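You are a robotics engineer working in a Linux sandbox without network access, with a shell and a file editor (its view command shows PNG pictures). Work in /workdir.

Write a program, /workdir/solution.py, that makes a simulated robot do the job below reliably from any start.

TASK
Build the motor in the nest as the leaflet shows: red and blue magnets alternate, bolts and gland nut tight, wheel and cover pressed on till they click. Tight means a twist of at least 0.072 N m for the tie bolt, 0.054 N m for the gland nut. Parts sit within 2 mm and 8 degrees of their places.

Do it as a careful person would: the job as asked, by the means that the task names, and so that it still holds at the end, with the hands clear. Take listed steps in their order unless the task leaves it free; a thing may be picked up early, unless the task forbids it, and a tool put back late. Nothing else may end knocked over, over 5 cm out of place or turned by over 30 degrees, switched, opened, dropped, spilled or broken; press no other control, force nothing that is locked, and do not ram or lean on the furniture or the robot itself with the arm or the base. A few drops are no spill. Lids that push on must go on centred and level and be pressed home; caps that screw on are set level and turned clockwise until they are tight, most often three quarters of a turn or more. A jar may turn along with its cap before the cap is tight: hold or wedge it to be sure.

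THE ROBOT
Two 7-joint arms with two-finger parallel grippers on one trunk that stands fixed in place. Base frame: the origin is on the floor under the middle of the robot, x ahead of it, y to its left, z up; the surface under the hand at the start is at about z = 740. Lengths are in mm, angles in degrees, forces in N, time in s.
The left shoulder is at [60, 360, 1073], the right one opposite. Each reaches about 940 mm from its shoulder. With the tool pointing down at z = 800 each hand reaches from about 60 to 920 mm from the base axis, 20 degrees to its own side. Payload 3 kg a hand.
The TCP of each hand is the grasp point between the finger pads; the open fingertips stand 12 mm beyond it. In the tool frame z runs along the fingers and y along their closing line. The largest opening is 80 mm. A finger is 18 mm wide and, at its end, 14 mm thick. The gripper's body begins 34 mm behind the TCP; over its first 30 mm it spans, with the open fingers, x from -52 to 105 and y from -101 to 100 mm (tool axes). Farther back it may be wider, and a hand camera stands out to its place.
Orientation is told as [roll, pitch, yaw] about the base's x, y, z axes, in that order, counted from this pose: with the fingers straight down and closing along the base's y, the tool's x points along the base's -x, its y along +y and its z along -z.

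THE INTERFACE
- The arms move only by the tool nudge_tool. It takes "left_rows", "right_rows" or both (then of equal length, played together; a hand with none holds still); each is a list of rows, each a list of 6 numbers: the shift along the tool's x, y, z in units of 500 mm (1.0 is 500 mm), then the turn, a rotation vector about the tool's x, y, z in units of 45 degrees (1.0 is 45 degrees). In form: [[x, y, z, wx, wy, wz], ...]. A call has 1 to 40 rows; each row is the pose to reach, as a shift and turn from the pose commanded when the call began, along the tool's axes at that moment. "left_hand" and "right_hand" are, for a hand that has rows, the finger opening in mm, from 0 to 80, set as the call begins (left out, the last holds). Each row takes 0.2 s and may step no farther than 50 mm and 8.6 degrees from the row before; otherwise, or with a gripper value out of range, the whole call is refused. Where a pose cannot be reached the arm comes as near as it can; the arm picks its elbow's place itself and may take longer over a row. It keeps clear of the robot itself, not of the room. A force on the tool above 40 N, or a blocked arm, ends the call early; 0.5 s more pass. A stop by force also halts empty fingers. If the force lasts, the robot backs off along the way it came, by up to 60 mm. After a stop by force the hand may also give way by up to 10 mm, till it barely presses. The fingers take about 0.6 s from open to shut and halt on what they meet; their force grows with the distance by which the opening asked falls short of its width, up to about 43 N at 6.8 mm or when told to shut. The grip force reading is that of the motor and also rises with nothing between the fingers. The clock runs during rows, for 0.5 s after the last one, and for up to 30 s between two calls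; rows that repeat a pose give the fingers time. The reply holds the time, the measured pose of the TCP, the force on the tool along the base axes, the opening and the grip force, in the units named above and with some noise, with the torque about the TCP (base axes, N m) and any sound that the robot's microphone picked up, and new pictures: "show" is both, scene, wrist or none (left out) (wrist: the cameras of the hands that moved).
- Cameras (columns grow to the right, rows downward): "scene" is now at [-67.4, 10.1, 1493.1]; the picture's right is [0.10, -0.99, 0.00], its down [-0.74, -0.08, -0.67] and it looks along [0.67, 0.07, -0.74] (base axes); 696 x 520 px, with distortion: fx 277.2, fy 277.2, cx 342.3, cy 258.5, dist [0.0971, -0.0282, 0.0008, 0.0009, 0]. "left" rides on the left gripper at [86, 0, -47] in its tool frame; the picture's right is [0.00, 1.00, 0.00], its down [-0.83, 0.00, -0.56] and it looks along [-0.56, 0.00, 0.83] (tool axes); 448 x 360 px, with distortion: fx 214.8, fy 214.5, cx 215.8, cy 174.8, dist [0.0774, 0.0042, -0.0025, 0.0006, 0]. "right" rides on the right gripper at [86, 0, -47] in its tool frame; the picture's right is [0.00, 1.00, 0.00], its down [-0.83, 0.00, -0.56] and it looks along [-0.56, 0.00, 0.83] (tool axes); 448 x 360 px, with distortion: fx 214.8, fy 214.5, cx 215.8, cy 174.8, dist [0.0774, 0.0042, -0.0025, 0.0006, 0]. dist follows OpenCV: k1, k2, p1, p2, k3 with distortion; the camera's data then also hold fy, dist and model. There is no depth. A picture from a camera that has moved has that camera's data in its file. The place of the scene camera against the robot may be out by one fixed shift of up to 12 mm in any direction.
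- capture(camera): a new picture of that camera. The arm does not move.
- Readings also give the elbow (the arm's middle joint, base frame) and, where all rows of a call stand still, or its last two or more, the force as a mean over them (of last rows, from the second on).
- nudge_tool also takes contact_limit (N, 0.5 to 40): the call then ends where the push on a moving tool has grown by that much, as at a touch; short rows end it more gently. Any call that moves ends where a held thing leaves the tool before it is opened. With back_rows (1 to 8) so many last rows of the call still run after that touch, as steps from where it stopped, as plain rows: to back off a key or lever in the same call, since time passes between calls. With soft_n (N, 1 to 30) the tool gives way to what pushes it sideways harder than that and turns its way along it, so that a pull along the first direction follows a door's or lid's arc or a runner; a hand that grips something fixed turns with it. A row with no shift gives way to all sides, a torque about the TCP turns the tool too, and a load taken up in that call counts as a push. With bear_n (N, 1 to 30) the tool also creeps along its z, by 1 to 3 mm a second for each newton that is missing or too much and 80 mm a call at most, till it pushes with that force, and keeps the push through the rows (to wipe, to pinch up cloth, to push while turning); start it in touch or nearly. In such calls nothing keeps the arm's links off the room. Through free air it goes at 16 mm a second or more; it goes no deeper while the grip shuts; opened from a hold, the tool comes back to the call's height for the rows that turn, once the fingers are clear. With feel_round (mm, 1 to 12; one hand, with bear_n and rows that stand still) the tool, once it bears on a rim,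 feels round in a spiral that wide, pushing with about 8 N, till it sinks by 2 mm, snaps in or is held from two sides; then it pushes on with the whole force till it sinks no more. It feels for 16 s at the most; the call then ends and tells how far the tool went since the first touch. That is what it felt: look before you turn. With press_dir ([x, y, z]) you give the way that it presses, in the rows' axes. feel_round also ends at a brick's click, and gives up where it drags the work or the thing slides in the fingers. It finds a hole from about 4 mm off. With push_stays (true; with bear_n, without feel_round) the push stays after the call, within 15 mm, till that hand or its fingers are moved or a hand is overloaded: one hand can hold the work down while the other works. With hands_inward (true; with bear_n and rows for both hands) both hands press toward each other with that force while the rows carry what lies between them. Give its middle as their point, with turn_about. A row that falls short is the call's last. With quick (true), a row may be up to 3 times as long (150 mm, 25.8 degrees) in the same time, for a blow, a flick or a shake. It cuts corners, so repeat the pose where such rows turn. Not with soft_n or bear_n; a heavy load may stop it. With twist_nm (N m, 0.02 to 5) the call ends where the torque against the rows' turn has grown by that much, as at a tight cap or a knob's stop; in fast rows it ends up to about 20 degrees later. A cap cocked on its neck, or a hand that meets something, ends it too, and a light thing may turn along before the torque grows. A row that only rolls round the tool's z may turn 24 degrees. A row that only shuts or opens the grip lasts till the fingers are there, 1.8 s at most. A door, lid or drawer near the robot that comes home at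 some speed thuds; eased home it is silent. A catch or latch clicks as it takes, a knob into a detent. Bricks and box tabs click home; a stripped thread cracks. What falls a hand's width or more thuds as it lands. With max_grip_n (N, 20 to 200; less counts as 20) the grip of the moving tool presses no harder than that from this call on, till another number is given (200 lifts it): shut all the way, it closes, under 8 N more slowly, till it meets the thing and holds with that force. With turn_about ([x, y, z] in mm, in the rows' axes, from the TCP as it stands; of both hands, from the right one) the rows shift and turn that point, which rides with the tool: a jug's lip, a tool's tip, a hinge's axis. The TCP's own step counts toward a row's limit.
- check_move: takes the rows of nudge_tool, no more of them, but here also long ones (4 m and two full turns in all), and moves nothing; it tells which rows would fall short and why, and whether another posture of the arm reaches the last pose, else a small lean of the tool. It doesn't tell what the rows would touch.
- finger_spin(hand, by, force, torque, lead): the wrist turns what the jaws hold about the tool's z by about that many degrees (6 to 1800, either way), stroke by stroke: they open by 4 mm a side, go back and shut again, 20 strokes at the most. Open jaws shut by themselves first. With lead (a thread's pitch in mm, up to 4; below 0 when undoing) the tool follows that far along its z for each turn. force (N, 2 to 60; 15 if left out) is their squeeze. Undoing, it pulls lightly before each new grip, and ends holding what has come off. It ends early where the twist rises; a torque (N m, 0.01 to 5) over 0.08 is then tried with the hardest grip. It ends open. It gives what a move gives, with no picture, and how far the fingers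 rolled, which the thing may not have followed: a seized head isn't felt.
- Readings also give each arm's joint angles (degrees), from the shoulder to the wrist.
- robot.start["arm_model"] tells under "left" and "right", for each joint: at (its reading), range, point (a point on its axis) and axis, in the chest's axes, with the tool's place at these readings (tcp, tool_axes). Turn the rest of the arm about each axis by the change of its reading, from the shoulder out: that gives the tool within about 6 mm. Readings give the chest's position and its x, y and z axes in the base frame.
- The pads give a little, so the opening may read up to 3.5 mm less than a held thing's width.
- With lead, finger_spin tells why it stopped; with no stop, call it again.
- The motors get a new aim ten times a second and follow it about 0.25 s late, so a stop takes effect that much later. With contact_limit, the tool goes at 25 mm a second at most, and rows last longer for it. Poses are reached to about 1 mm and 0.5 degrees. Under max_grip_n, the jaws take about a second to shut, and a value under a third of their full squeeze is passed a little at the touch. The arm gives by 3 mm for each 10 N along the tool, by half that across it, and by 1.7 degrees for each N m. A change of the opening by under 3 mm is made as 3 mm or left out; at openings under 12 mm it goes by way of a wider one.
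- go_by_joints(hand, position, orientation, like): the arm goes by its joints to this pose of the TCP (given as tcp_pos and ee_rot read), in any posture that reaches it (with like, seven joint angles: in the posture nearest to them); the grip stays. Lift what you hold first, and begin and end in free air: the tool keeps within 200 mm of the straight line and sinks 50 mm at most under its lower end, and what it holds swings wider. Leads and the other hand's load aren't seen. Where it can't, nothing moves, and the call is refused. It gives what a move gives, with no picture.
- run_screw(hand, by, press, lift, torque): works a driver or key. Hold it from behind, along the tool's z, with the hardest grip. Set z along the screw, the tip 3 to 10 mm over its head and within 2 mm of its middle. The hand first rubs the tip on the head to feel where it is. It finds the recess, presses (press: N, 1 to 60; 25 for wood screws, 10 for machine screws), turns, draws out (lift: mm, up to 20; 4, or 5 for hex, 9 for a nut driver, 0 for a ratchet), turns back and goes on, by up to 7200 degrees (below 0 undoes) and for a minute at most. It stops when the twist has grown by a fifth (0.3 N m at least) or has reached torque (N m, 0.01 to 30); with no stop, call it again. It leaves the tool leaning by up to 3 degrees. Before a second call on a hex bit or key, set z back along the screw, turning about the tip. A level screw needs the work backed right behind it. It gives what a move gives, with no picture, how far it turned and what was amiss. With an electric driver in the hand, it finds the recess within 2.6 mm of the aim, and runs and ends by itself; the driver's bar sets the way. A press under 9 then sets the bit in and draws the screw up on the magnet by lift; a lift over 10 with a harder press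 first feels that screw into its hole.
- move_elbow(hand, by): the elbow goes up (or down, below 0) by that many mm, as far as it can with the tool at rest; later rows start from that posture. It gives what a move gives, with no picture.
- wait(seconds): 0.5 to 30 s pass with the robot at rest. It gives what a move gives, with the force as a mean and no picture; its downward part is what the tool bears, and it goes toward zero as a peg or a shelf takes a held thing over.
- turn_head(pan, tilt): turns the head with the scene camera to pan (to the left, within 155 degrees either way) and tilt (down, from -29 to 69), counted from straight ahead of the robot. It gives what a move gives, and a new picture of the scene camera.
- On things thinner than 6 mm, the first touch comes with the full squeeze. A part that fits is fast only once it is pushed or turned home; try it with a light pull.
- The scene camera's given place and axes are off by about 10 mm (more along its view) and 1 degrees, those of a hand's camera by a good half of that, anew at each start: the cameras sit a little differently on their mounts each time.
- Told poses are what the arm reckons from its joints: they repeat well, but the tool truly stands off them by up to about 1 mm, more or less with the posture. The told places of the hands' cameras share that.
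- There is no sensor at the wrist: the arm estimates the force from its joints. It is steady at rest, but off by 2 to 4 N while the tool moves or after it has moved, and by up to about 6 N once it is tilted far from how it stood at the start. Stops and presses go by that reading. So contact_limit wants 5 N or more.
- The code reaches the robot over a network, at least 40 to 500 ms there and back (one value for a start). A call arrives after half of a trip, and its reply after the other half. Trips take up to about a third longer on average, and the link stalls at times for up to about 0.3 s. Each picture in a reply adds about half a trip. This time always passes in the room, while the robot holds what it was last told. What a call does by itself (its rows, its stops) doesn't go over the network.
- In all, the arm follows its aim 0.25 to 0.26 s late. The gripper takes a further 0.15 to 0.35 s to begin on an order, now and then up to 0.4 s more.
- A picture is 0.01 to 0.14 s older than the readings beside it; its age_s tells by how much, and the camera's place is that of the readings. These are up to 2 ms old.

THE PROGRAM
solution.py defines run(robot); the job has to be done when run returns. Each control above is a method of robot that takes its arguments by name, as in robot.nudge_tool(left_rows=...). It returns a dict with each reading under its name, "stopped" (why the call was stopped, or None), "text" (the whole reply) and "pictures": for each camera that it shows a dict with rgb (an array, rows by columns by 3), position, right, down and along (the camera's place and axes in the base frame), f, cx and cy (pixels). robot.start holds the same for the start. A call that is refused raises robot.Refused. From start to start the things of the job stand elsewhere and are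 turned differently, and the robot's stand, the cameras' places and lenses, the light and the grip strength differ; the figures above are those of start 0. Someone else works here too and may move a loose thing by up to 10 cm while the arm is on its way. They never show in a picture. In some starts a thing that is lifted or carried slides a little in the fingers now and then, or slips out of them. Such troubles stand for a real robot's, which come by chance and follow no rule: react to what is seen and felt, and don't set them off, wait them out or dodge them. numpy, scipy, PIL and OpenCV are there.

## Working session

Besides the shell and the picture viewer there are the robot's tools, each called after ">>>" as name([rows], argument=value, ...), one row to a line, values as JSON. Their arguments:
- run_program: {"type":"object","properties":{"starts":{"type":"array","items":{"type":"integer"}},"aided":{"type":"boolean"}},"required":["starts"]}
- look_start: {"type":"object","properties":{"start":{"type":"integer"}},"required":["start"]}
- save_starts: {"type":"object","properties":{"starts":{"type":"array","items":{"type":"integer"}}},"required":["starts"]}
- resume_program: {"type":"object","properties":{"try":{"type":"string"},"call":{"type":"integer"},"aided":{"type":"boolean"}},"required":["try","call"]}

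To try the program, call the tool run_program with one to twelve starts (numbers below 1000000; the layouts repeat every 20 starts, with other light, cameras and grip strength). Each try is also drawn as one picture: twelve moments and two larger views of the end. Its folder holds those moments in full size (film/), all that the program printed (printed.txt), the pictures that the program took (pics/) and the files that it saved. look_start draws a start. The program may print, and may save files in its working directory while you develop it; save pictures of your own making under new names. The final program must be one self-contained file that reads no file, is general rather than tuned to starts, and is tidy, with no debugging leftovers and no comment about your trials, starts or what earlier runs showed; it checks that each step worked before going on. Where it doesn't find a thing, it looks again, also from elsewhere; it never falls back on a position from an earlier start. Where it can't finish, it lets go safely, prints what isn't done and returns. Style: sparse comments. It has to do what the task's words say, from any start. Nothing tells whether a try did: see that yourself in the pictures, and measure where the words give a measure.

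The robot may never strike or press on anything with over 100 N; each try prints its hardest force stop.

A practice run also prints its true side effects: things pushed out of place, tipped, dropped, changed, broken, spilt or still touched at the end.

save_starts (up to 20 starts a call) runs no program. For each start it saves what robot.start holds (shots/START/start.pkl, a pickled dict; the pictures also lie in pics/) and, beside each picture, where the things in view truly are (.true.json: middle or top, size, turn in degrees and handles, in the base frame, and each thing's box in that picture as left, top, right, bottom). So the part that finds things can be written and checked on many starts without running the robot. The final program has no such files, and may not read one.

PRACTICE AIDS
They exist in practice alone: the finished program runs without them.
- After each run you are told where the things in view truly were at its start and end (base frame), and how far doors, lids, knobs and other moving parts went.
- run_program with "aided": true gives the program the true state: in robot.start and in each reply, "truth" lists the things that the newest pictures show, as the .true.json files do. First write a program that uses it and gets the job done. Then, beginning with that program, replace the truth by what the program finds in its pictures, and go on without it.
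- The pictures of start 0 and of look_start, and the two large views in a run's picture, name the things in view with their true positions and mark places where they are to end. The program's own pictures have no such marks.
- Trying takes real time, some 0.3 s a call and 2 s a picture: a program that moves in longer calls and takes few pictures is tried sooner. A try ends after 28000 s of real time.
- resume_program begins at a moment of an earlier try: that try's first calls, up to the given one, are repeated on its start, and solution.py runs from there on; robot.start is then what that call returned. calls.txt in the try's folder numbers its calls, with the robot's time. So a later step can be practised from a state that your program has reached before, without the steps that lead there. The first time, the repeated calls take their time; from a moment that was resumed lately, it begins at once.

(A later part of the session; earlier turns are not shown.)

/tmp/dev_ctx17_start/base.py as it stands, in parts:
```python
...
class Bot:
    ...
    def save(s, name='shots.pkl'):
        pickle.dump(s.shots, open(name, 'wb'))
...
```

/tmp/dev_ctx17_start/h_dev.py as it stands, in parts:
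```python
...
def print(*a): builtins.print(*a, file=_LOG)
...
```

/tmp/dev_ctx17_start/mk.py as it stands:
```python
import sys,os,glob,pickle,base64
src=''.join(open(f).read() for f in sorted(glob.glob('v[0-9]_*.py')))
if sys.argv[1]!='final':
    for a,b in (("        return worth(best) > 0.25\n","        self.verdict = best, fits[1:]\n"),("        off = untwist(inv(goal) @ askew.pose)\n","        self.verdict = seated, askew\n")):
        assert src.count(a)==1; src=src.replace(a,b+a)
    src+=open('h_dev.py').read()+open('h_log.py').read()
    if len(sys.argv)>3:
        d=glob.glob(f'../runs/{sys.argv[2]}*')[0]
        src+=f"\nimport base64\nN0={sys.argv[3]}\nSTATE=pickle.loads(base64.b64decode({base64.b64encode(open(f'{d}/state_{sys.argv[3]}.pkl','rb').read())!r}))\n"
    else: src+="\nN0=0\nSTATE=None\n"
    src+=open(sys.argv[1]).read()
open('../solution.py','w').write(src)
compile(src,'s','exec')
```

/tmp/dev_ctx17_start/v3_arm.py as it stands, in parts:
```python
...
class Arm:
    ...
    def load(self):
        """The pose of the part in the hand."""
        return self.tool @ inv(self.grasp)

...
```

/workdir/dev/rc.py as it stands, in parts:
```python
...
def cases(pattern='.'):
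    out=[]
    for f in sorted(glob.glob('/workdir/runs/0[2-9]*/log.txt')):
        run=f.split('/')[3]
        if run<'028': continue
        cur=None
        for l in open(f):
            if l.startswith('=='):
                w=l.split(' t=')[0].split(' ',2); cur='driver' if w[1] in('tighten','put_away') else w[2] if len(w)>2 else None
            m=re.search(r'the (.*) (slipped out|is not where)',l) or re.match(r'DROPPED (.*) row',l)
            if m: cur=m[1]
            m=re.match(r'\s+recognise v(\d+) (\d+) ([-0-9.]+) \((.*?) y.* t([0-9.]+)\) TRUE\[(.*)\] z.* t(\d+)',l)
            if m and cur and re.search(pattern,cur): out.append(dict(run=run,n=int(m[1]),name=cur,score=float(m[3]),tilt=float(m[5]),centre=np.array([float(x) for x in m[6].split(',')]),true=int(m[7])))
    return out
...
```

View /workdir/runs/046_start446/film.png

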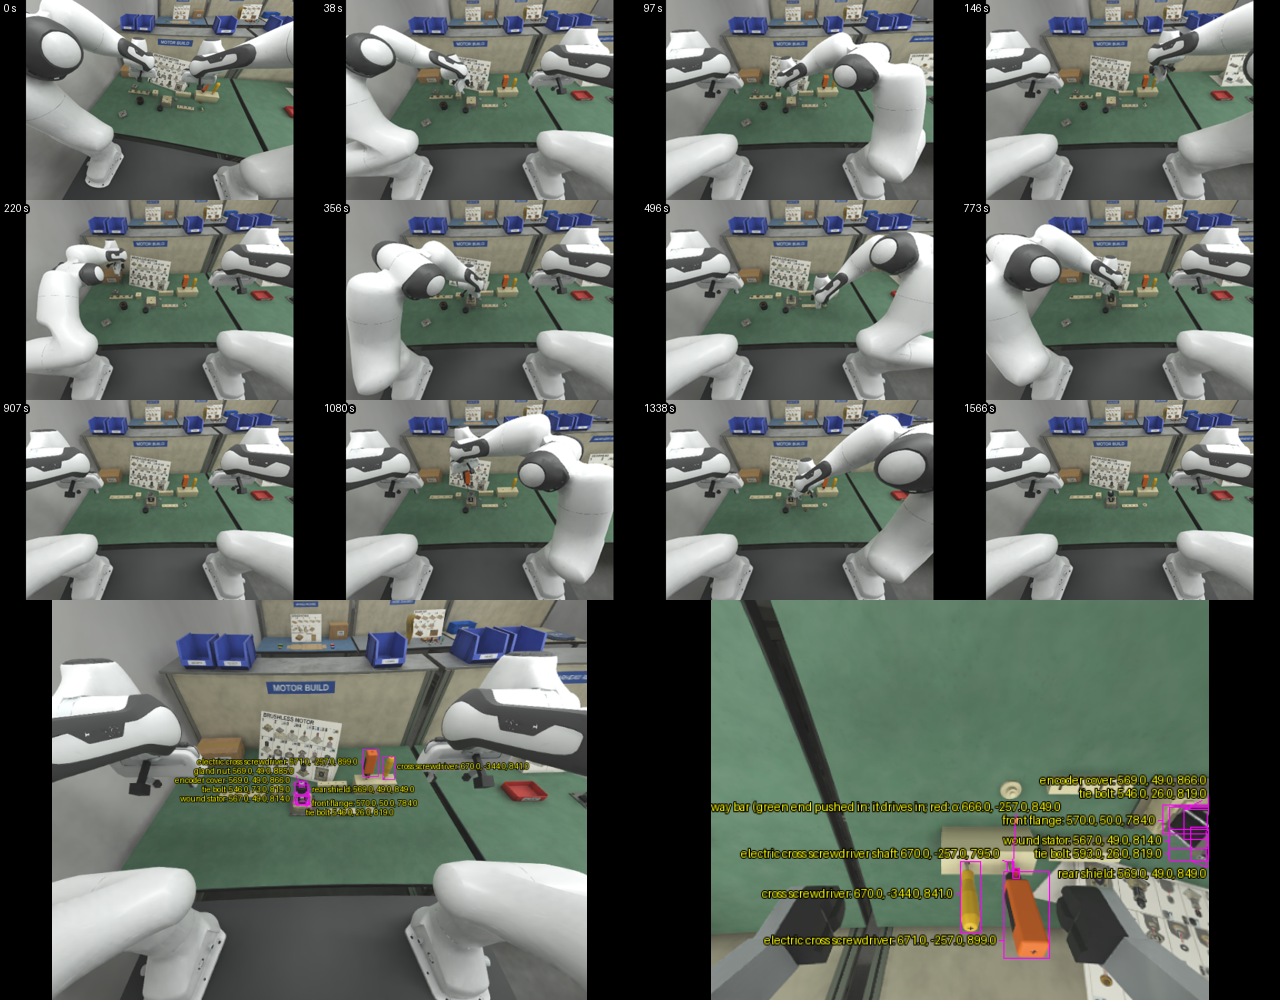

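```bash
cd /workdir/runs; ls 046_start440/pics | head -8; ls 046_start440/pics | wc -l; cat 046_start440/pics/$(ls 046_start440/pics | grep json | sed -n 60p) | head -c 900; echo; awk '{print $4}' 046_start440/calls.txt | sort | uniq -c; grep -v -E "s (nudge_tool|go_by_joints|move_elbow)$" 046_start440/calls.txt | head -20; cat ../dev/sheet.py | head -40
```

```text
000_left.json
000_left.png
000_right.json
000_right.png
000_scene.json
000_scene.png
006_scene.json
006_scene.png
354
{"position": [564.3, 181.9, 961.7], "right": [0.4944, 0.8692, 0.0013], "down": [0.7176, -0.409, 0.5636], "along": [0.4904, -0.2777, -0.8261], "f": 214.8, "cx": 215.8, "cy": 174.8, "fy": 214.5, "dist": [0.0774, 0.0042, -0.0025, 0.0006, 0], "model": "radial", "age_s": 0.036}
      1 finger_spin
      9 go_by_joints
      4 move_elbow
    381 nudge_tool
      4 run_screw
      1 turn_head
5 6.5 s turn_head
313 994.6 s run_screw
316 1025.7 s run_screw
319 1056.5 s run_screw
322 1085.5 s run_screw
396 1360.9 s finger_spin
import sys,pickle
from base import *
from PIL import Image, ImageDraw
def sheet(S, idx, half=90, scale=2, cols=4, out='/tmp/a.png', gain=1.0):
    n=len(idx); w=2*half*scale
    W=Image.new('RGB',(w*min(cols,n),w*((n+cols-1)//cols)))
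    for i,k in enumerate(idx):
        s=S[k]; u,v=project(s,s['c']) if 'c' in s else (224,180)
        im=Image.fromarray(np.clip(s['rgb']*gain,0,255).astype('uint8')).crop((int(u-half),int(v-half),int(u+half),int(v+half))).resize((w,w),Image.BICUBIC).rotate(180)
        ImageDraw.Draw(im).text((4,4),f"{k} {s['tag']}",fill=(255,255,0))
        W.paste(im,((i%cols)*w,i//cols*w))
    W.save(out)
```

```bash
mkdir -p /tmp/chk; cat > /tmp/chk/inner.py <<'E'
import sys,glob,json,numpy as np,cv2,re
from PIL import Image, ImageDraw
run=sys.argv[1]
nests=json.loads(sys.argv[2])
def proj(j,P):
    R=np.array([j['right'],j['down'],j['along']]); q=(np.array(P)-j['position'])@R.T
    x,y=q[:2]/q[2]; r=x*x+y*y; k=1+j['dist'][0]*r+j['dist'][1]*r*r
    return j['cx']+j['f']*x*k, j['cy']+j['fy']*y*k, q[2]
rows=[]
for s,(x,y) in nests.items():
    d=f'/workdir/runs/{run}_start{s}'
    items=[]
    for f in sorted(glob.glob(d+'/pics/*_left.json')+glob.glob(d+'/pics/*_right.json')):
        j=json.load(open(f))
        if 'position' not in j: continue
        u,v,z=proj(j,(x,y,835))
        dist=np.hypot(j['position'][0]-x,j['position'][1]-y)
        if 90<z<190 and abs(u-224)<30 and 120<v<215 and 45<dist<85 and j['position'][2]>875:
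            items.append((int(f.split('/')[-1][:3]),f[:-5]+'.png',u,v,z,j['position'][2]))
    pairs=[b for a,b in zip(items,items[1:]) if b[0]-a[0]<=3]
    tiles=[]
    for n,f,u,v,z,h in pairs:
        r=215*36/z
        im=Image.open(f).convert('RGB').crop((int(u-r),int(v-r),int(u+r),int(v+r))).resize((110,110),Image.BICUBIC).rotate(180)
        ImageDraw.Draw(im).text((2,2),f'{s}:{n}',fill=(255,255,0)); tiles.append(im)
    rows.append(tiles); print(s,len(tiles))
W=Image.new('RGB',(110*max(map(len,rows)),110*len(rows)))
for i,t in enumerate(rows):
    for k,im in enumerate(t): W.paste(im,(110*k,110*i))
W.save('/tmp/a.png'); print(W.size)
E
python3 /tmp/chk/inner.py 046 '{"440":[620,150],"441":[670,100],"442":[720,-50],"443":[620,0],"444":[720,-50],"445":[670,0],"446":[570,50],"447":[570,0],"448":[670,50],"449":[620,100],"450":[670,100],"451":[670,150]}'
```

```text
440 14
441 14
442 14
443 13
444 14
445 14
446 15
447 14
448 14
449 13
450 16
451 14
(1760, 1320)
```

View /tmp/a.png

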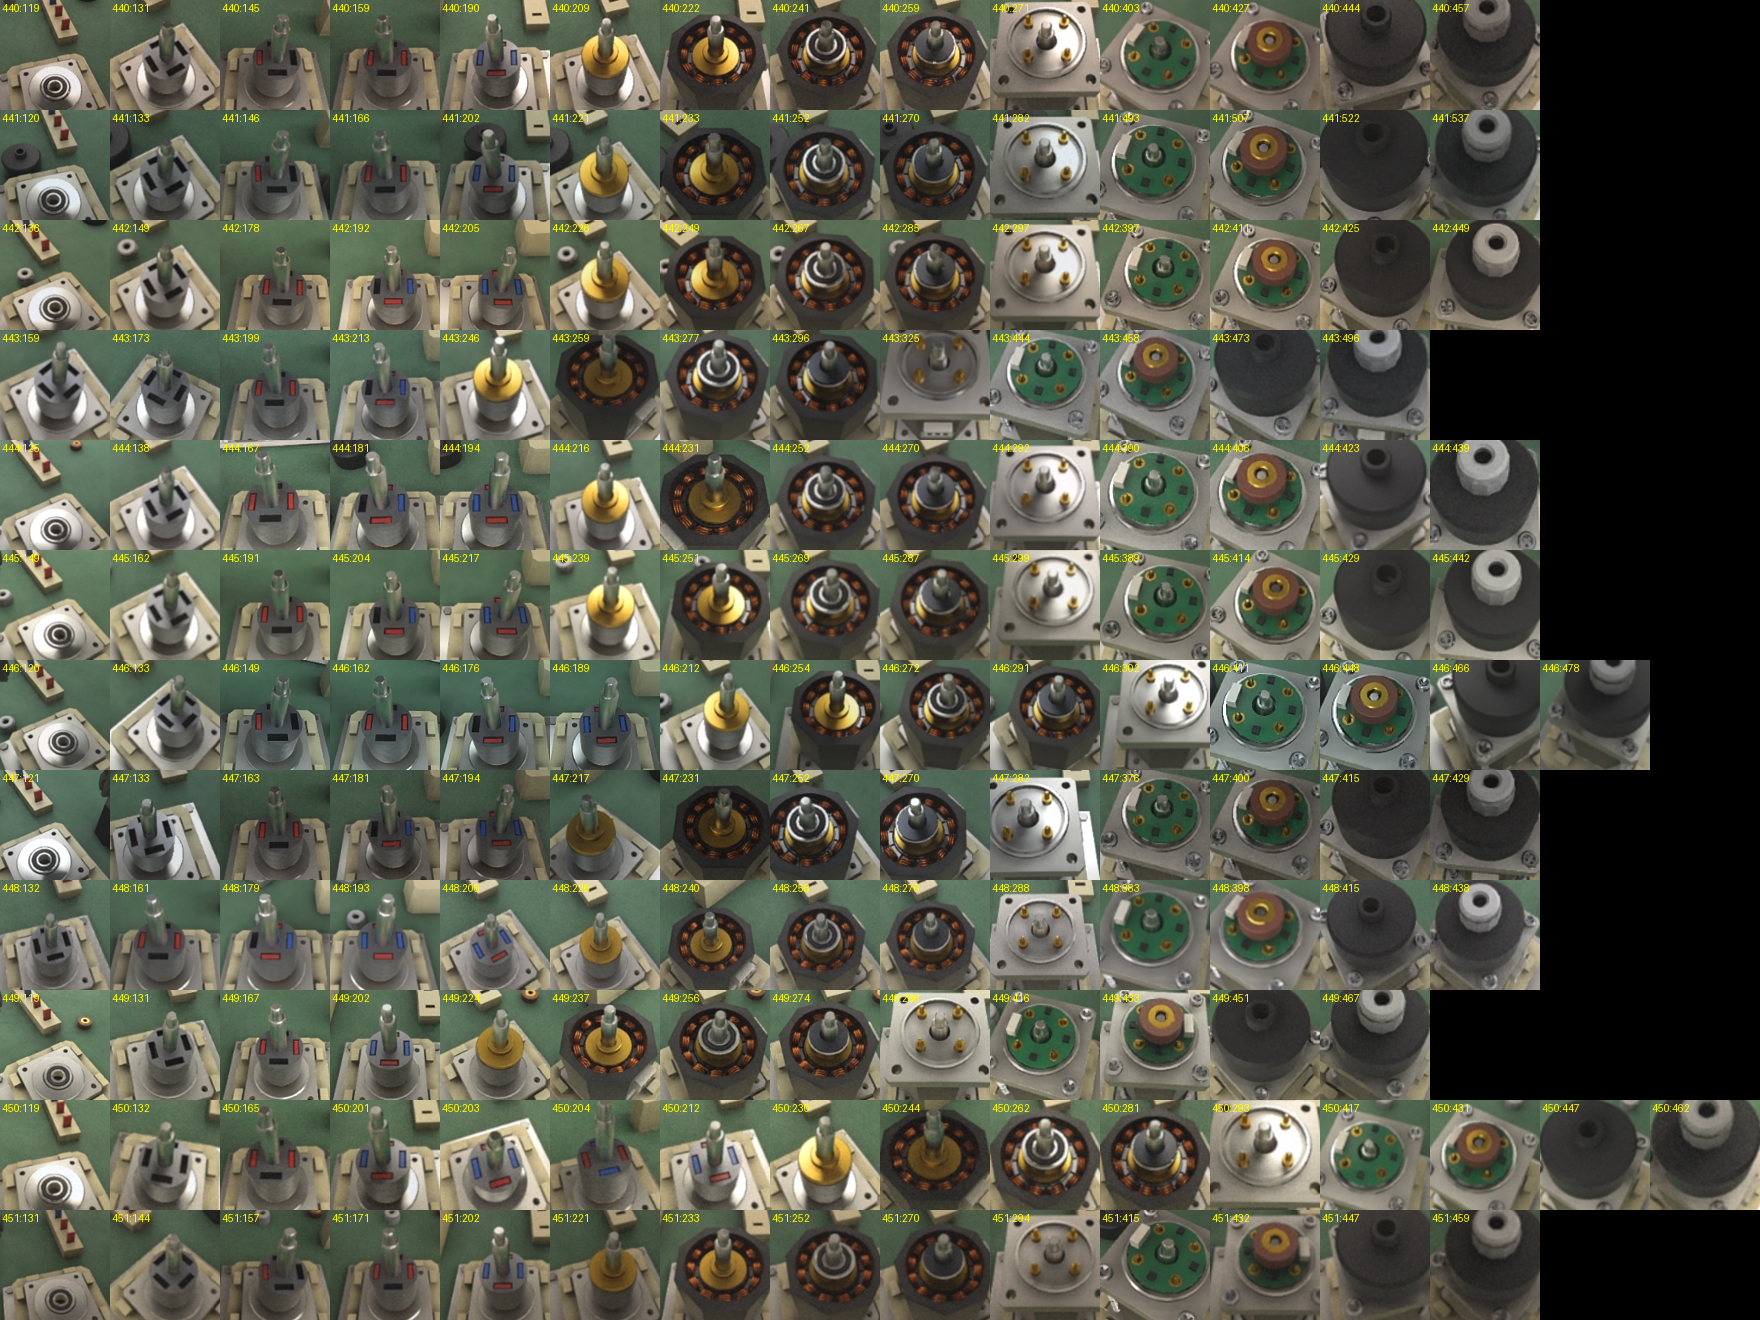

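```bash
cd /workdir/runs; cat > /tmp/chk/strip.py <<'E'
import sys,glob
from PIL import Image, ImageDraw
d,a,b=sys.argv[1],int(sys.argv[2]),int(sys.argv[3])
cols=int(sys.argv[4]) if len(sys.argv)>4 else 6
fs=[f for f in sorted(glob.glob(f'/workdir/runs/{d}/pics/*.png')) if a<=int(f.split('/')[-1][:3])<=b]
w,h=1500//cols,1500//cols*360//448
W=Image.new('RGB',(w*cols,h*((len(fs)+cols-1)//cols)))
for i,f in enumerate(fs):
    im=Image.open(f).convert('RGB').rotate(180).resize((w,h)); ImageDraw.Draw(im).text((3,3),f.split('/')[-1],fill=(255,255,0)); W.paste(im,(i%cols*w,i//cols*h))
W.save(sys.argv[5] if len(sys.argv)>5 else '/tmp/a.png'); print(len(fs))
E
python3 /tmp/chk/strip.py 046_start443 214 228 6 /tmp/b.png; python3 /tmp/chk/strip.py 046_start441 283 440 9 /tmp/a.png
```

```text
6
45
```

View /tmp/b.png

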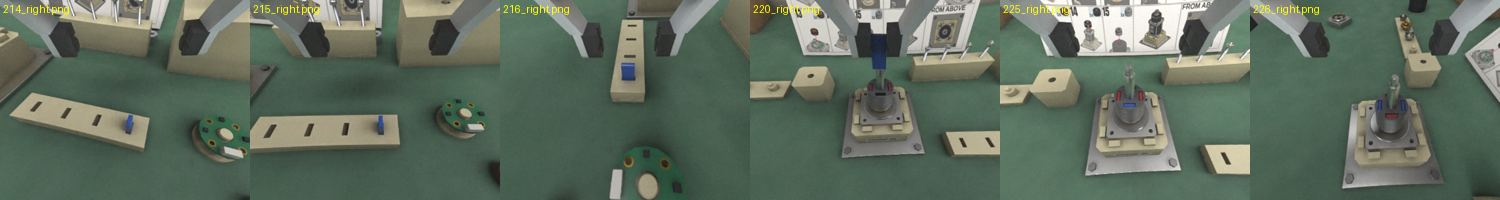

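View /tmp/a.png

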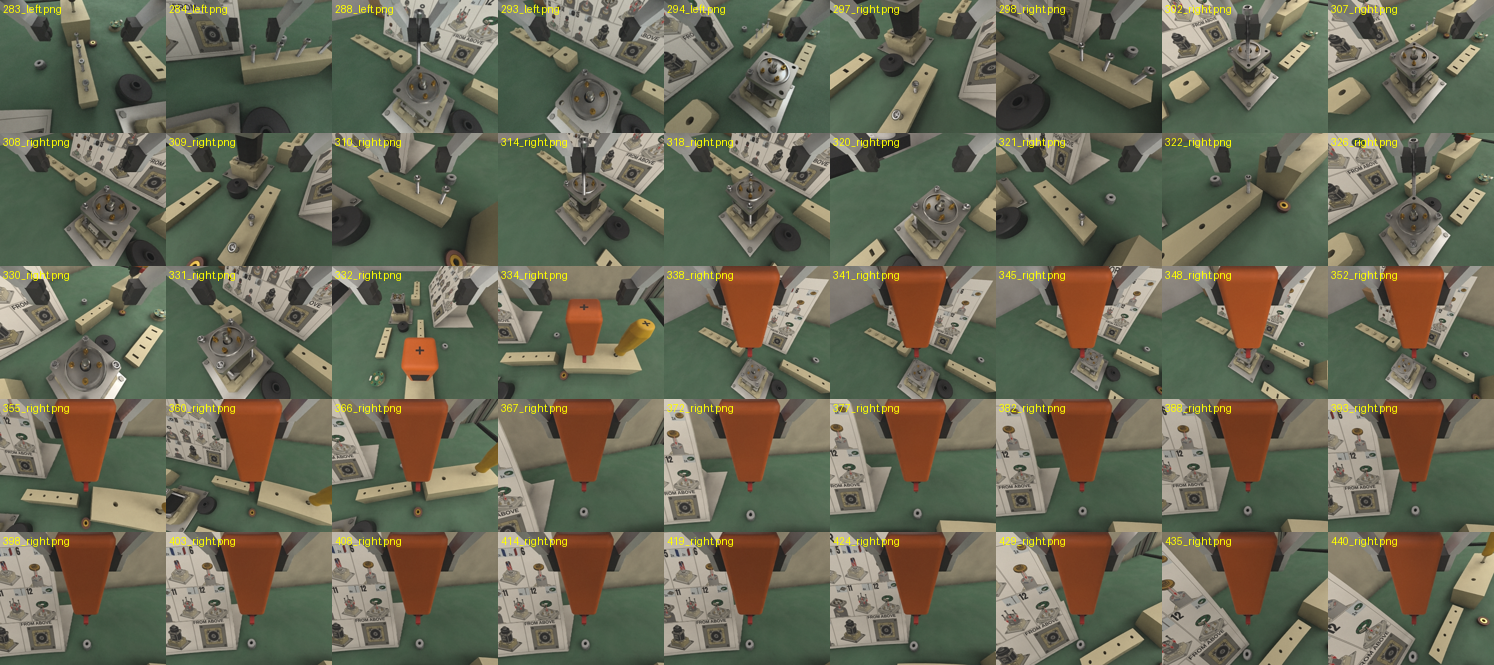

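```bash
cd /workdir/runs; cat ../dev/h_log.py | head -70; ls -d 0[34]*_start* | cut -c1-3 | uniq -c | tr '\n' ' '
```

```text
def rel(job, T): return fmt(inv(job.nest) @ T)
def nm(job, part, T=None): return tt(job, part.name, apply(part.pose if T is None else T, part.shape.middle))
@after(Sight, 'calibrate')
def _(job, f, arm): print('calibrated', arm.side, untwist(arm.fix), 'bias', arm.bias, fmt(job.nest))
@after(Sight, 'survey')
def _(job, r):
    for p in job.parts.values():
        if p.home is None: print('   found', p.name, rel(job, p.pose), [t['centre'] - job.nest[:3, 3].round() for k, t in job.robot.truth.items() if k.endswith(tn(p.name))][:1])
@after(Sight, 'confirm')
def _(job, ok, part, views, span, least=0, keep=False): print(f'   confirm v{views[-1].n}', ok, round(LAST[0].score, 2), LAST[0].x, rel(job, LAST[0].pose), nm(job, part, LAST[0].pose))
@after(Sight, 'check_grasp')
def _(job, ok, arm, view, doubt=0): f, slid = job.verdict; print(f'   in hand v{view.n}', round(f.score, 2), 'SLID' if f in slid else round(max([0] + [s.score for s in slid]), 2), f.x, 'load', rel(job, arm.load), nm(job, arm.part, arm.load))
@after(Sight, 'recognise')
def _(job, f, part, views, cloud, upright):
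    if not upright: print(f'   recognise v{views[0].n}', len(cloud), round(f.score, 2), rel(job, f.pose), nm(job, part, f.pose))
@after(Sight, 'find')
def _(job, r, part): print('   FOUND', part.name, rel(job, part.pose), nm(job, part))
@after(Sight, 'redness')
def _(job, r, *a): print('   redness', round(r, 2))
@after(Hands, 'close_on')
def _(job, r, part, at, plan): arm = plan.arm; print('   gripped', arm.side, fmt(arm.grasp), 'lean', round(lean(arm.tool)), 'cost', round(plan.cost), 'gap', arm.gap, 'j', arm.joints.round())
@after(Planner, 'stroke')
def _(job, r, part, arm, grasp, known, tight=False): print('   STROKE', part.name, rel(job, part.pose), r and (round(lean(r[0])), r[1]), len(known), tight)
@after(Hands, 'set_aside')
def _(job, r, arm): print('   ASIDE', rel(job, arm.load))
@after(Hands, 'hand_over')
def _(job, r, arm): print('   HANDED', r and rel(job, job.other(arm).load))
@after(Hands, 'sight_held')
def _(job, T, arm, views): print(f'   held v{views[0].n}', round(LAST[0].score, 2), untwist(inv(arm.load) @ T), 'leans', lean(arm.tool).round(), lean(job.other(arm).tool).round(), rel(job, T), nm(job, arm.part, T))
@after(Job, 'lower')
def _(job, h, arm, T, entry=0): print(f'   lowered to {h:.1f}', rel(job, arm.load), 'force', arm.force)
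@after(Job, 'sink')
def _(job, ok, arm, T): print('   sunk' if ok else '   MISSED', (arm.tool - T)[:3, 3].round(1))
@after(Job, 'press')
def _(job, h, arm, part, force): print(f'   pressed {h:.1f}')
@after(Job, 'inspect')
def _(job, ok, arm, part):
    if part.shape is MAGNET: return print(f'   inspect v{job.robot.n}', ok, nm(job, part), '| base', rel(job, job.parts['rotor'].pose))
    s, a = job.verdict[:2]
    print(f'   inspect v{job.robot.n}', ok, round(s.score, 2), s.x, '| rival', round(a.score, 2), rel(job, a.pose), nm(job, part), '| base', part.onto and rel(job, job.parts[part.onto].pose))
_persist = Job.persist
def persist(job, step, *a, **k):
    print('==', step.__name__, getattr(a[0], 'name', '') if a else '', f't={job.robot.t:.0f}'); job.robot.limit = job.robot.t + 900
    r = _persist(job, step, *a, **k)
    if r and a: a[0].fitted = True
    job.done = getattr(job, 'done', 0) + bool(r and a); job.verdict = None
    snapshot(job, 'ok' if r else 'FAILED'); return r
Job.persist = persist
      1 030       1 031       6 032      12 033       1 034       1 035      12 036       8 037       8 038      12 039       2 040      12 041       1 042      10 044      12 045      12 046 
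```

```bash
cd /workdir/runs; grep -n -i -E "stop" ../dev/h_dev.py | head; cat 0[1-4]*/log.txt 2>/dev/null | grep -i -o -E "STOP.{0,70}" | sed -E 's/[-0-9.]+/N/g' | sort | uniq -c | sort -rn | head -12
```

```text
23:            known = ("stops so far", 'left_', 'right_', 't:', 'chest', 'head', 'left joints', 'right joints', 'truth')
29:                for a, b in (("; the commanded pose now lies on the row's line, as far along as the tool got", ''), ('the force on the tool changed by as much as was asked', 'touch'), ('; the commanded pose is now the measured one', ''), ('stopped in row', 'row'), (' hand)', ')')): t = t.replace(a, b)
    268 stopped: the twist has grown
     62 stopped: the twist at the wrist rose to the torque asked for
     48 stop)
     40 stopped on its way (fell short)
     32 stopped: no touch within N cm
     28 stopped: the bit has found no recess
     19 stopped: it turns freely and follows no thread
     14 stopped short of the magnet N
     13 stopped = selfNread(selfNrobotNnudge_tool(**options))["stopped"]
     10 stopped = armNplay(rows, gap=gap, **options)
      7 stopped: the bit has left its recess
      6 stopped short of the rotor
```

```bash
cd /workdir/runs; sed -n 10,40p ../dev/h_dev.py; grep -h -B3 -i -E "40 N|passed|overload|too (high|great)" 03[2-8]*/log.txt 04[0-5]*/log.txt | cut -c1-230 | head -60
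```

```text
def tn(name): return TRUE_NAME.get(name) or [w for w in ('bearing', 'magnet', 'bolt', 'driver') if w in name][0]
class Spy:
    def __init__(s, robot, n0=0):
        s._r = robot; s.start = robot.start; s.n = n0; s.truth = {}; s.latest = []; s.note(robot.start); s.Refused = robot.Refused; s.t = robot.start.get('t', 0); s.hard = ''; s.limit = 1e9
    def note(s, o):
        if o.get('truth'):
            s.latest = o['truth']
            for t in o['truth']: s.truth[t['name']] = t
    def __getattr__(s, name):
        f = getattr(s._r, name)
        def g(**k):
            if s.t > s.limit: raise RuntimeError('dev time limit')
            o = f(**k); s.n += 1; s.note(o); s.t = o.get('t', s.t)
            known = ("stops so far", 'left_', 'right_', 't:', 'chest', 'head', 'left joints', 'right joints', 'truth')
            extra = [l for l in o['text'].split('\n') if not l.startswith(known) and l != s.hard]
            for l in extra:
                if l.startswith('hardest press'): s.hard = l
            if extra and name not in ('capture', 'move_elbow'):
                t = ' | '.join(extra)
                for a, b in (("; the commanded pose now lies on the row's line, as far along as the tool got", ''), ('the force on the tool changed by as much as was asked', 'touch'), ('; the commanded pose is now the measured one', ''), ('stopped in row', 'row'), (' hand)', ')')): t = t.replace(a, b)
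                print(f'   [{s.n} {name.replace("nudge_tool", "")}]', t[:300])
            return o
        return g
def fmt(T): return f"({T[0,3]:.1f},{T[1,3]:.1f},{T[2,3]:.1f} y{yaw_of(T if T[2,2]>-.5 else T@DOWN):.1f} t{tilt_of(T):.1f})"
SKIP = ('robot', 'arms', 'parts')
def snapshot(job, tag):
    d = dict(parts={k: {a: getattr(p, a) for a in ('pose', 'fitted', 'seat', 'lost', 'colour', 'oriented', 'fast')} for k, p in job.parts.items()},
             job={k: v for k, v in job.__dict__.items() if k not in SKIP},
             arms=[{k: (v.name if k == 'part' and v else v.__dict__ if k == 'hold' and v else v) for k, v in a.__dict__.items() if k not in ('robot', 'reply')} for a in job.arms])
    pickle.dump(d, open(f'state_{job.robot.n}.pkl', 'wb')); print(f'## state {job.robot.n} t={job.robot.t:.0f} {tag}')
def restore(job, d):
   in hand v96 0.74 0 [-0.07  0.51 -0.23 -0.22 -0.36  0.  ] load (-0.4,0.3,59.7 y-15.0 t0.4) TRUE[0, 0, 65] z61..69 y-105 t0
   lowered to 0.6 (-0.3,0.4,49.5 y-15.0 t0.2) force [0.4 0.2 1.6]
   sunk [-0.3  0.4  5.5]
   [99 ] row 1 (left): the force on the tool passed its limit at 40 N (the readings are from after the stop)
--
   in hand v66 0.64 0 [-0.24  0.13 -0.15 -0.75 -0.22 -0.34] load (-0.2,-0.4,52.7 y89.7 t0.1) TRUE[0, -1, 60] z52..67 y0 t1
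   [68 ] row 2 (left): touch
   lowered to 2.9 (-0.1,-0.2,41.6 y90.2 t0.1) force [ 1.1  0.8 -1. ]
   [69 ] row 3 (left): the force on the tool passed its limit at 40 N (the readings are from after the stop)
--
   in hand v98 0.68 0 [-0.04  0.21 -0.1  -0.03 -0.75  0.  ] load (-0.3,0.5,59.6 y-14.9 t0.1) TRUE[0, 1, 64] z60..68 y-105 t0
   lowered to 0.5 (0.7,-0.5,49.1 y-14.9 t0.1) force [ 0.6 -0.5  2.9]
   sunk [ 0.7 -0.6  5.1]
   [101 ] row 1 (left): the force on the tool passed its limit at 40 N (the readings are from after the stop)
--
   confirm v173 True 0.64 [ 0.03 -0.06  0.02 -0.09 -0.1  -0.  ] (80.0,326.9,17.0 y-0.0 t0.1) TRUE[80, 328, 21] z17..25 y-90 t0
   confirm v174 True 0.59 [ 0.44  0.32  0.04  0.07 -0.13  0.01] (80.5,327.3,17.1 y0.0 t0.2) TRUE[80, 328, 21] z17..25 y-90 t0
   confirm v174 True 0.62 [ 0.    0.23  0.45 -0.14 -0.13 -0.01] (80.0,327.2,17.5 y-0.0 t0.3) TRUE[80, 328, 21] z17..25 y-90 t0
   [177 ] row 1 (left): the force on the tool passed its limit at 40 N (the readings are from after the stop)
--
   in hand v105 0.65 0 [-0.06  0.03  0.21  0.13 -0.79 -0.  ] load (-0.0,-0.1,59.7 y0.0 t0.2) TRUE[0, -1, 64] z60..68 y-90 t0
   lowered to 0.0 (0.3,-0.4,49.1 y0.0 t0.1) force [-3.  -1.5  2.3]
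   sunk [ 0.3 -0.4  5.1]
   [111 ] row 7 (left): the force on the tool passed its limit at 40 N (the readings are from after the stop)
--
chest position: [-0.8, -0.1, 1073.1]
chest axes: [[1.0, 0.0, 0.0008], [0.0, 1.0, 0.0002], [-0.0008, -0.0002, 1.0]]
head pan, tilt: [-0.1, 48.1]
stops so far: 1, the hardest at 40 N
--
chest axes: [[1.0, 0.0, 0.0007], [0.0, 1.0, 0.0002], [-0.0007, -0.0002, 1.0]]
head pan, tilt: [-0.1, 48.1]
heard: snap
stops so far: 1, the hardest at 40 N
--
   [5 ] row 3 (left): the force on the tool passed its limit at 40 N (the readings are from after the stop)
   [10 ] row 3 (left): the force on the tool passed its limit at 40 N (the readings are from after the stop)
   [16 ] row 2 (left): the force on the tool passed its limit at 40 N (the readings are from after the stop)
   [22 ] row 3 (left): touch
   [28 ] row 2 (left): the force on the tool passed its limit at 40 N (the readings are from after the stop)
--
   lowered to -0.0 (-0.1,0.3,48.8 y-14.9 t0.2) force [ 1.1 -1.7  2.6]
   sunk [-0.2  0.3  4.8]
   [95 ] row 7 (left): touch
   [96 ] row 4 (left): the force on the tool passed its limit at 40 N (the readings are from after the stop)
--
   confirm v295 True 0.72 [-0.01 -0.02  0.05 -0.18 -0.55  0.  ] (-9.6,219.9,7.7 y159.9 t179.4) TRUE[-10, 220, 4] z0..8 y-91 t179
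   gripped left (-0.5,-0.0,-5.0 y180.0 t0.1) lean 1 cost 5 gap 30.5 j [  2.  34.   2. 125.  -3.  20. -14.]
   HANDED False
   [300 ] row 3 (left): the force on the tool passed its limit at 40 N (the readings are from after the stop)
--
   confirm v340 True 0.71 [-0.03  0.06  0.09 -0.29 -0.67 -0.01] (-9.4,220.6,7.7 y109.9 t179.4) TRUE[-10, 220, 4] z0..8 y-142 t179
   gripped left (-0.1,0.1,-4.8 y130.0 t0.1) lean 1 cost 5 gap 31.2 j [ -1.  34.   4. 124.  -6.  21. -11.]
   HANDED False
   [345 ] row 3 (left): the force on the tool passed its limit at 40 N (the readings are from after the stop)
--
   confirm v358 True 0.73 [-0.07 -0.05 -0.03 -0.22 -0.66 -0.01] (-9.6,220.9,7.6 y89.9 t179.4) TRUE[-10, 221, 4] z0..8 y-163 t180
   gripped left (0.0,-0.1,-4.8 y110.0 t0.0) lean 1 cost 5 gap 30.7 j [ -1.  34.   4. 124.  -7.  21. -11.]
   HANDED False
   [364 ] row 1 (left): the force on the tool passed its limit at 40 N (the readings are from after the stop)
```

```bash
cd /workdir/runs; grep -l -E "Traceback" 03[2-9]*/log.txt 04*/log.txt 0[34]*/printed.txt 2>/dev/null | while read f; do echo $f $(grep -E "^[A-Za-z.]*Error" $f | tail -1 | cut -c1-120); done; cat ../dev/x1.py; cat ../dev/x2.py; cat ../dev/x7.py; grep -n "def hull" -A12 ../dev/v1_geom.py
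```

```text
032_start290/log.txt RuntimeError: dev time limit
033_start312/log.txt RuntimeError: dev time limit
042_start396/log.txt RuntimeError
045_start422/log.txt TypeError: 'NoneType' object is not subscriptable
def setup(robot):
    robot=Spy(robot,N0); job=JOB[0]=Job(robot)
    if STATE: restore(job,STATE)
    return job
def main(job, last=99):
    steps = job.steps()[getattr(job,'done',0):last]
    if STATE or job.persist(job.survey, tries=2):
        while steps and job.persist(*steps[0][:2]): steps.pop(0)
    if job.nest is not None: job.persist(job.withdraw, tries=3)
    say("not done: " + steps[0][1].name if steps else "the motor is built", f"t={job.robot.t:.0f}")
def run(robot):
  try: main(setup(robot))
  except Exception as e: traceback.print_exc(file=_LOG); say('ERR',repr(e))
DROP=set(); FLIP=set(); RNG=[None]
_travel=Bench.travel
def travel(job, arm, T, gap=None, **o):
    if arm.part and arm.part.name in DROP and apart(arm.target,T)>60:
        DROP.discard(arm.part.name); arm.lift_elbow()
        rows=job.route(arm,T,arm.gap); k=min(int(RNG[0].integers(6,10) if arm.part.shape in (BOLT,DRIVER) else RNG[0].integers(3,8)),len(rows)-3)
        arm.play(rows[:k]); part,arm.part=arm.part,None
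        arm.play(rows[k:k+2],gap=arm.hold.girth+12)
        part.pose,part.lost=arm.load,True
        raise Trouble(f'DROPPED {part.name} row {k} of {len(rows)} at {rel(job,part.pose)}')
    return _travel(job,arm,T,gap,**o)
Bench.travel=travel
def flipped_takeovers(job, arm, part):
    G, holds, _, _ = grasps(part, False)
    return [(G[i], holds[i], 0.0) for i in np.flatnonzero((G[:,2,2] > 0.999) & (holds == part.holds[-1 if part.shape is STATOR else 0]))]
_insert=Job.insert
def insert(job, arm):
    part=arm.part
    if part.name in FLIP:
        FLIP.discard(part.name); print('TURNING OVER',part.name)
        job.takeovers=lambda *a: flipped_takeovers(job,*a); job.placements=lambda *a: ([0.0],None)
        try: ok=job.hand_over(arm)
        finally: del job.takeovers, job.placements
        if ok:
            job.set_aside(job.other(arm)); part.lost=True
            raise Trouble(f'DROPPED {part.name} row 0 turned over')
    return _insert(job,arm)
Job.insert=insert
ODDS=dict(flange=.5,bearing=.25,rotor=.3,magnet=.15,ring=.15,stator=.5,washer=.3,shield=.4,bolt=.3,driver=0,board=.15,wheel=.15,cover=.25,nut=.15)
TURNS=dict()
def run(robot):
  try:
    job=setup(robot); RNG[0]=np.random.default_rng(int(robot.start['pictures']['scene']['rgb'].astype(int).sum()))
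    DROP.update(k for k in job.parts if RNG[0].random()<ODDS[tn(k)]); FLIP.update(k for k in job.parts if RNG[0].random()<TURNS.get(tn(k),0))
    say('drops:',', '.join(k for k in job.parts if k in DROP),'| flips:',', '.join(k for k in job.parts if k in FLIP))
    job.persist(job.survey,tries=2); failed=[]
    for step,part,_ in job.steps():
        if part.name in failed or step.__name__ in ('tighten','put_away') and 'driver' in failed: continue
        try: ok=job.persist(step,part,tries=5)
        except RuntimeError: ok=False; print('TIME LIMIT')
        except Exception as e: ok=False; traceback.print_exc(file=_LOG); say('ERR',repr(e))
        if not ok:
            part=job.parts['driver'] if step.__name__=='tighten' else part
            failed.append(part.name); say('FAILED',part.name,f't={job.robot.t:.0f}')
            if part.name in ('flange','rotor','stator','shield','cover'): break
            job.persist(job.withdraw,tries=2)
            if part.lost: part.pose=None
    job.persist(job.withdraw,tries=2); say('end',failed,f't={job.robot.t:.0f}')
  except Exception as e: traceback.print_exc(file=_LOG); say('ERR',repr(e))
166:def hull(points):
167-    return Poly(cv2.convexHull(np.round(points[:, :2], 1).astype(np.float32))[:, 0])
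168-
169-
170-class Slab:
171-    """An upright prism. show: its edges worth matching (top, sides, bottom, holes' rims)."""
172-
173-    def __init__(self, outline, z0, z1, show="", holes=()):
174-        self.outline, self.z0, self.z1, self.show = outline, z0, z1, show
175-        self.holes = [h if isinstance(h, tuple) else (h, z0 - 1, z1 + 1) for h in holes]
176-        self.points = np.array([(x, y, z) for z in (z0, z1) for x, y in outline.p])
177-
178-    def distance(self, q):
```

```bash
cd /workdir/runs; grep -B12 -A22 Traceback 045_start422/log.txt | cut -c1-200
```

```text
## state 474 t=1665 ok
== fit washer t=1665
   confirm v475 True 0.95 [ 0.18  0.39 -0.01 -0.03  0.02 -0.  ] (79.2,385.4,17.0 y-0.0 t0.0) TRUE[79, 386, 18] z17..19 y-94 t0
   confirm v476 True 0.81 [-0.49  0.11 -0.    0.01 -0.25  0.  ] (78.7,385.5,17.0 y0.0 t0.2) TRUE[79, 386, 18] z17..19 y-94 t0
   confirm v476 True 0.83 [-0.01  0.06  0.01 -0.01 -0.13  0.  ] (79.2,385.4,17.0 y0.0 t0.1) TRUE[79, 386, 18] z17..19 y-94 t0
   gripped left (0.4,0.0,7.1 y-0.0 t180.0) lean 0 cost 3 gap 23.0 j [ 10.  59. -11.  74.  12.  48.  -4.]
   in hand v480 0.75 0 [ 0.03  0.12 -0.07  0.   -1.54  0.  ] load (-0.3,0.1,135.4 y-30.0 t0.4) TRUE[0, 0, 137] z135..138 y-124 t2
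   lowered to 0.1 (0.6,0.2,105.3 y-30.0 t0.2) force [-0.4  2.  -1.3]
   sunk [0.2 0.2 0.3]
   pressed -7.5
   inspect v491 False 0.31 [ 0.57  0.62 -0.37 -0.02  0.05 -0.  ] | rival 0.57 (3.2,3.0,106.7 y-30.1 t7.8) TRUE[0, -1, 98] z97..99 y-124 t0 | base (0.1,-0.3,12.0 y-0.0 t0.1)
the washer does not sit in its place
Traceback (most recent call last):
  File "solution.py", line 2335, in run
    try: ok=job.persist(step,part,tries=5)
            ~~~~~~~~~~~^^^^^^^^^^^^^^^^^^^
  File "solution.py", line 2279, in persist
    r = _persist(job, step, *a, **k)
  File "solution.py", line 2140, in persist
    step(*arguments)
    ~~~~^^^^^^^^^^^^
  File "solution.py", line 2059, in fit
    arm = self.bring(part)
  File "solution.py", line 2042, in bring
    if not self.in_place(part):
           ~~~~~~~~~~~~~^^^^^^
  File "solution.py", line 2033, in in_place
    self.find(part)
    ~~~~~~~~~^^^^^^
  File "solution.py", line 2222, in g
    r = f(self, *a, **k); hook(self, r, *a, **k); return r
  File "solution.py", line 1400, in find
    if place is None or np.linalg.norm((part.middle - middle)[:2]) > 70 or seated and self.uncovered(part, views):
                                                                                      ~~~~~~~~~~~~~~^^^^^^^^^^^^^
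  File "solution.py", line 1362, in uncovered
```

```bash
cd /workdir/dev; sed -i 's/^ODDS=.*/ODDS=dict(flange=.2,bearing=.15,rotor=.4,magnet=.1,ring=.1,stator=.5,washer=.3,shield=.2,bolt=.35,driver=0,board=.15,wheel=.15,cover=.15,nut=.15)/; s/^TURNS=.*/TURNS=dict(stator=.2)/' x7.py; cat x1.py x7.py > x.py; python3 mk.py x.py
```

```text
(no output)
```

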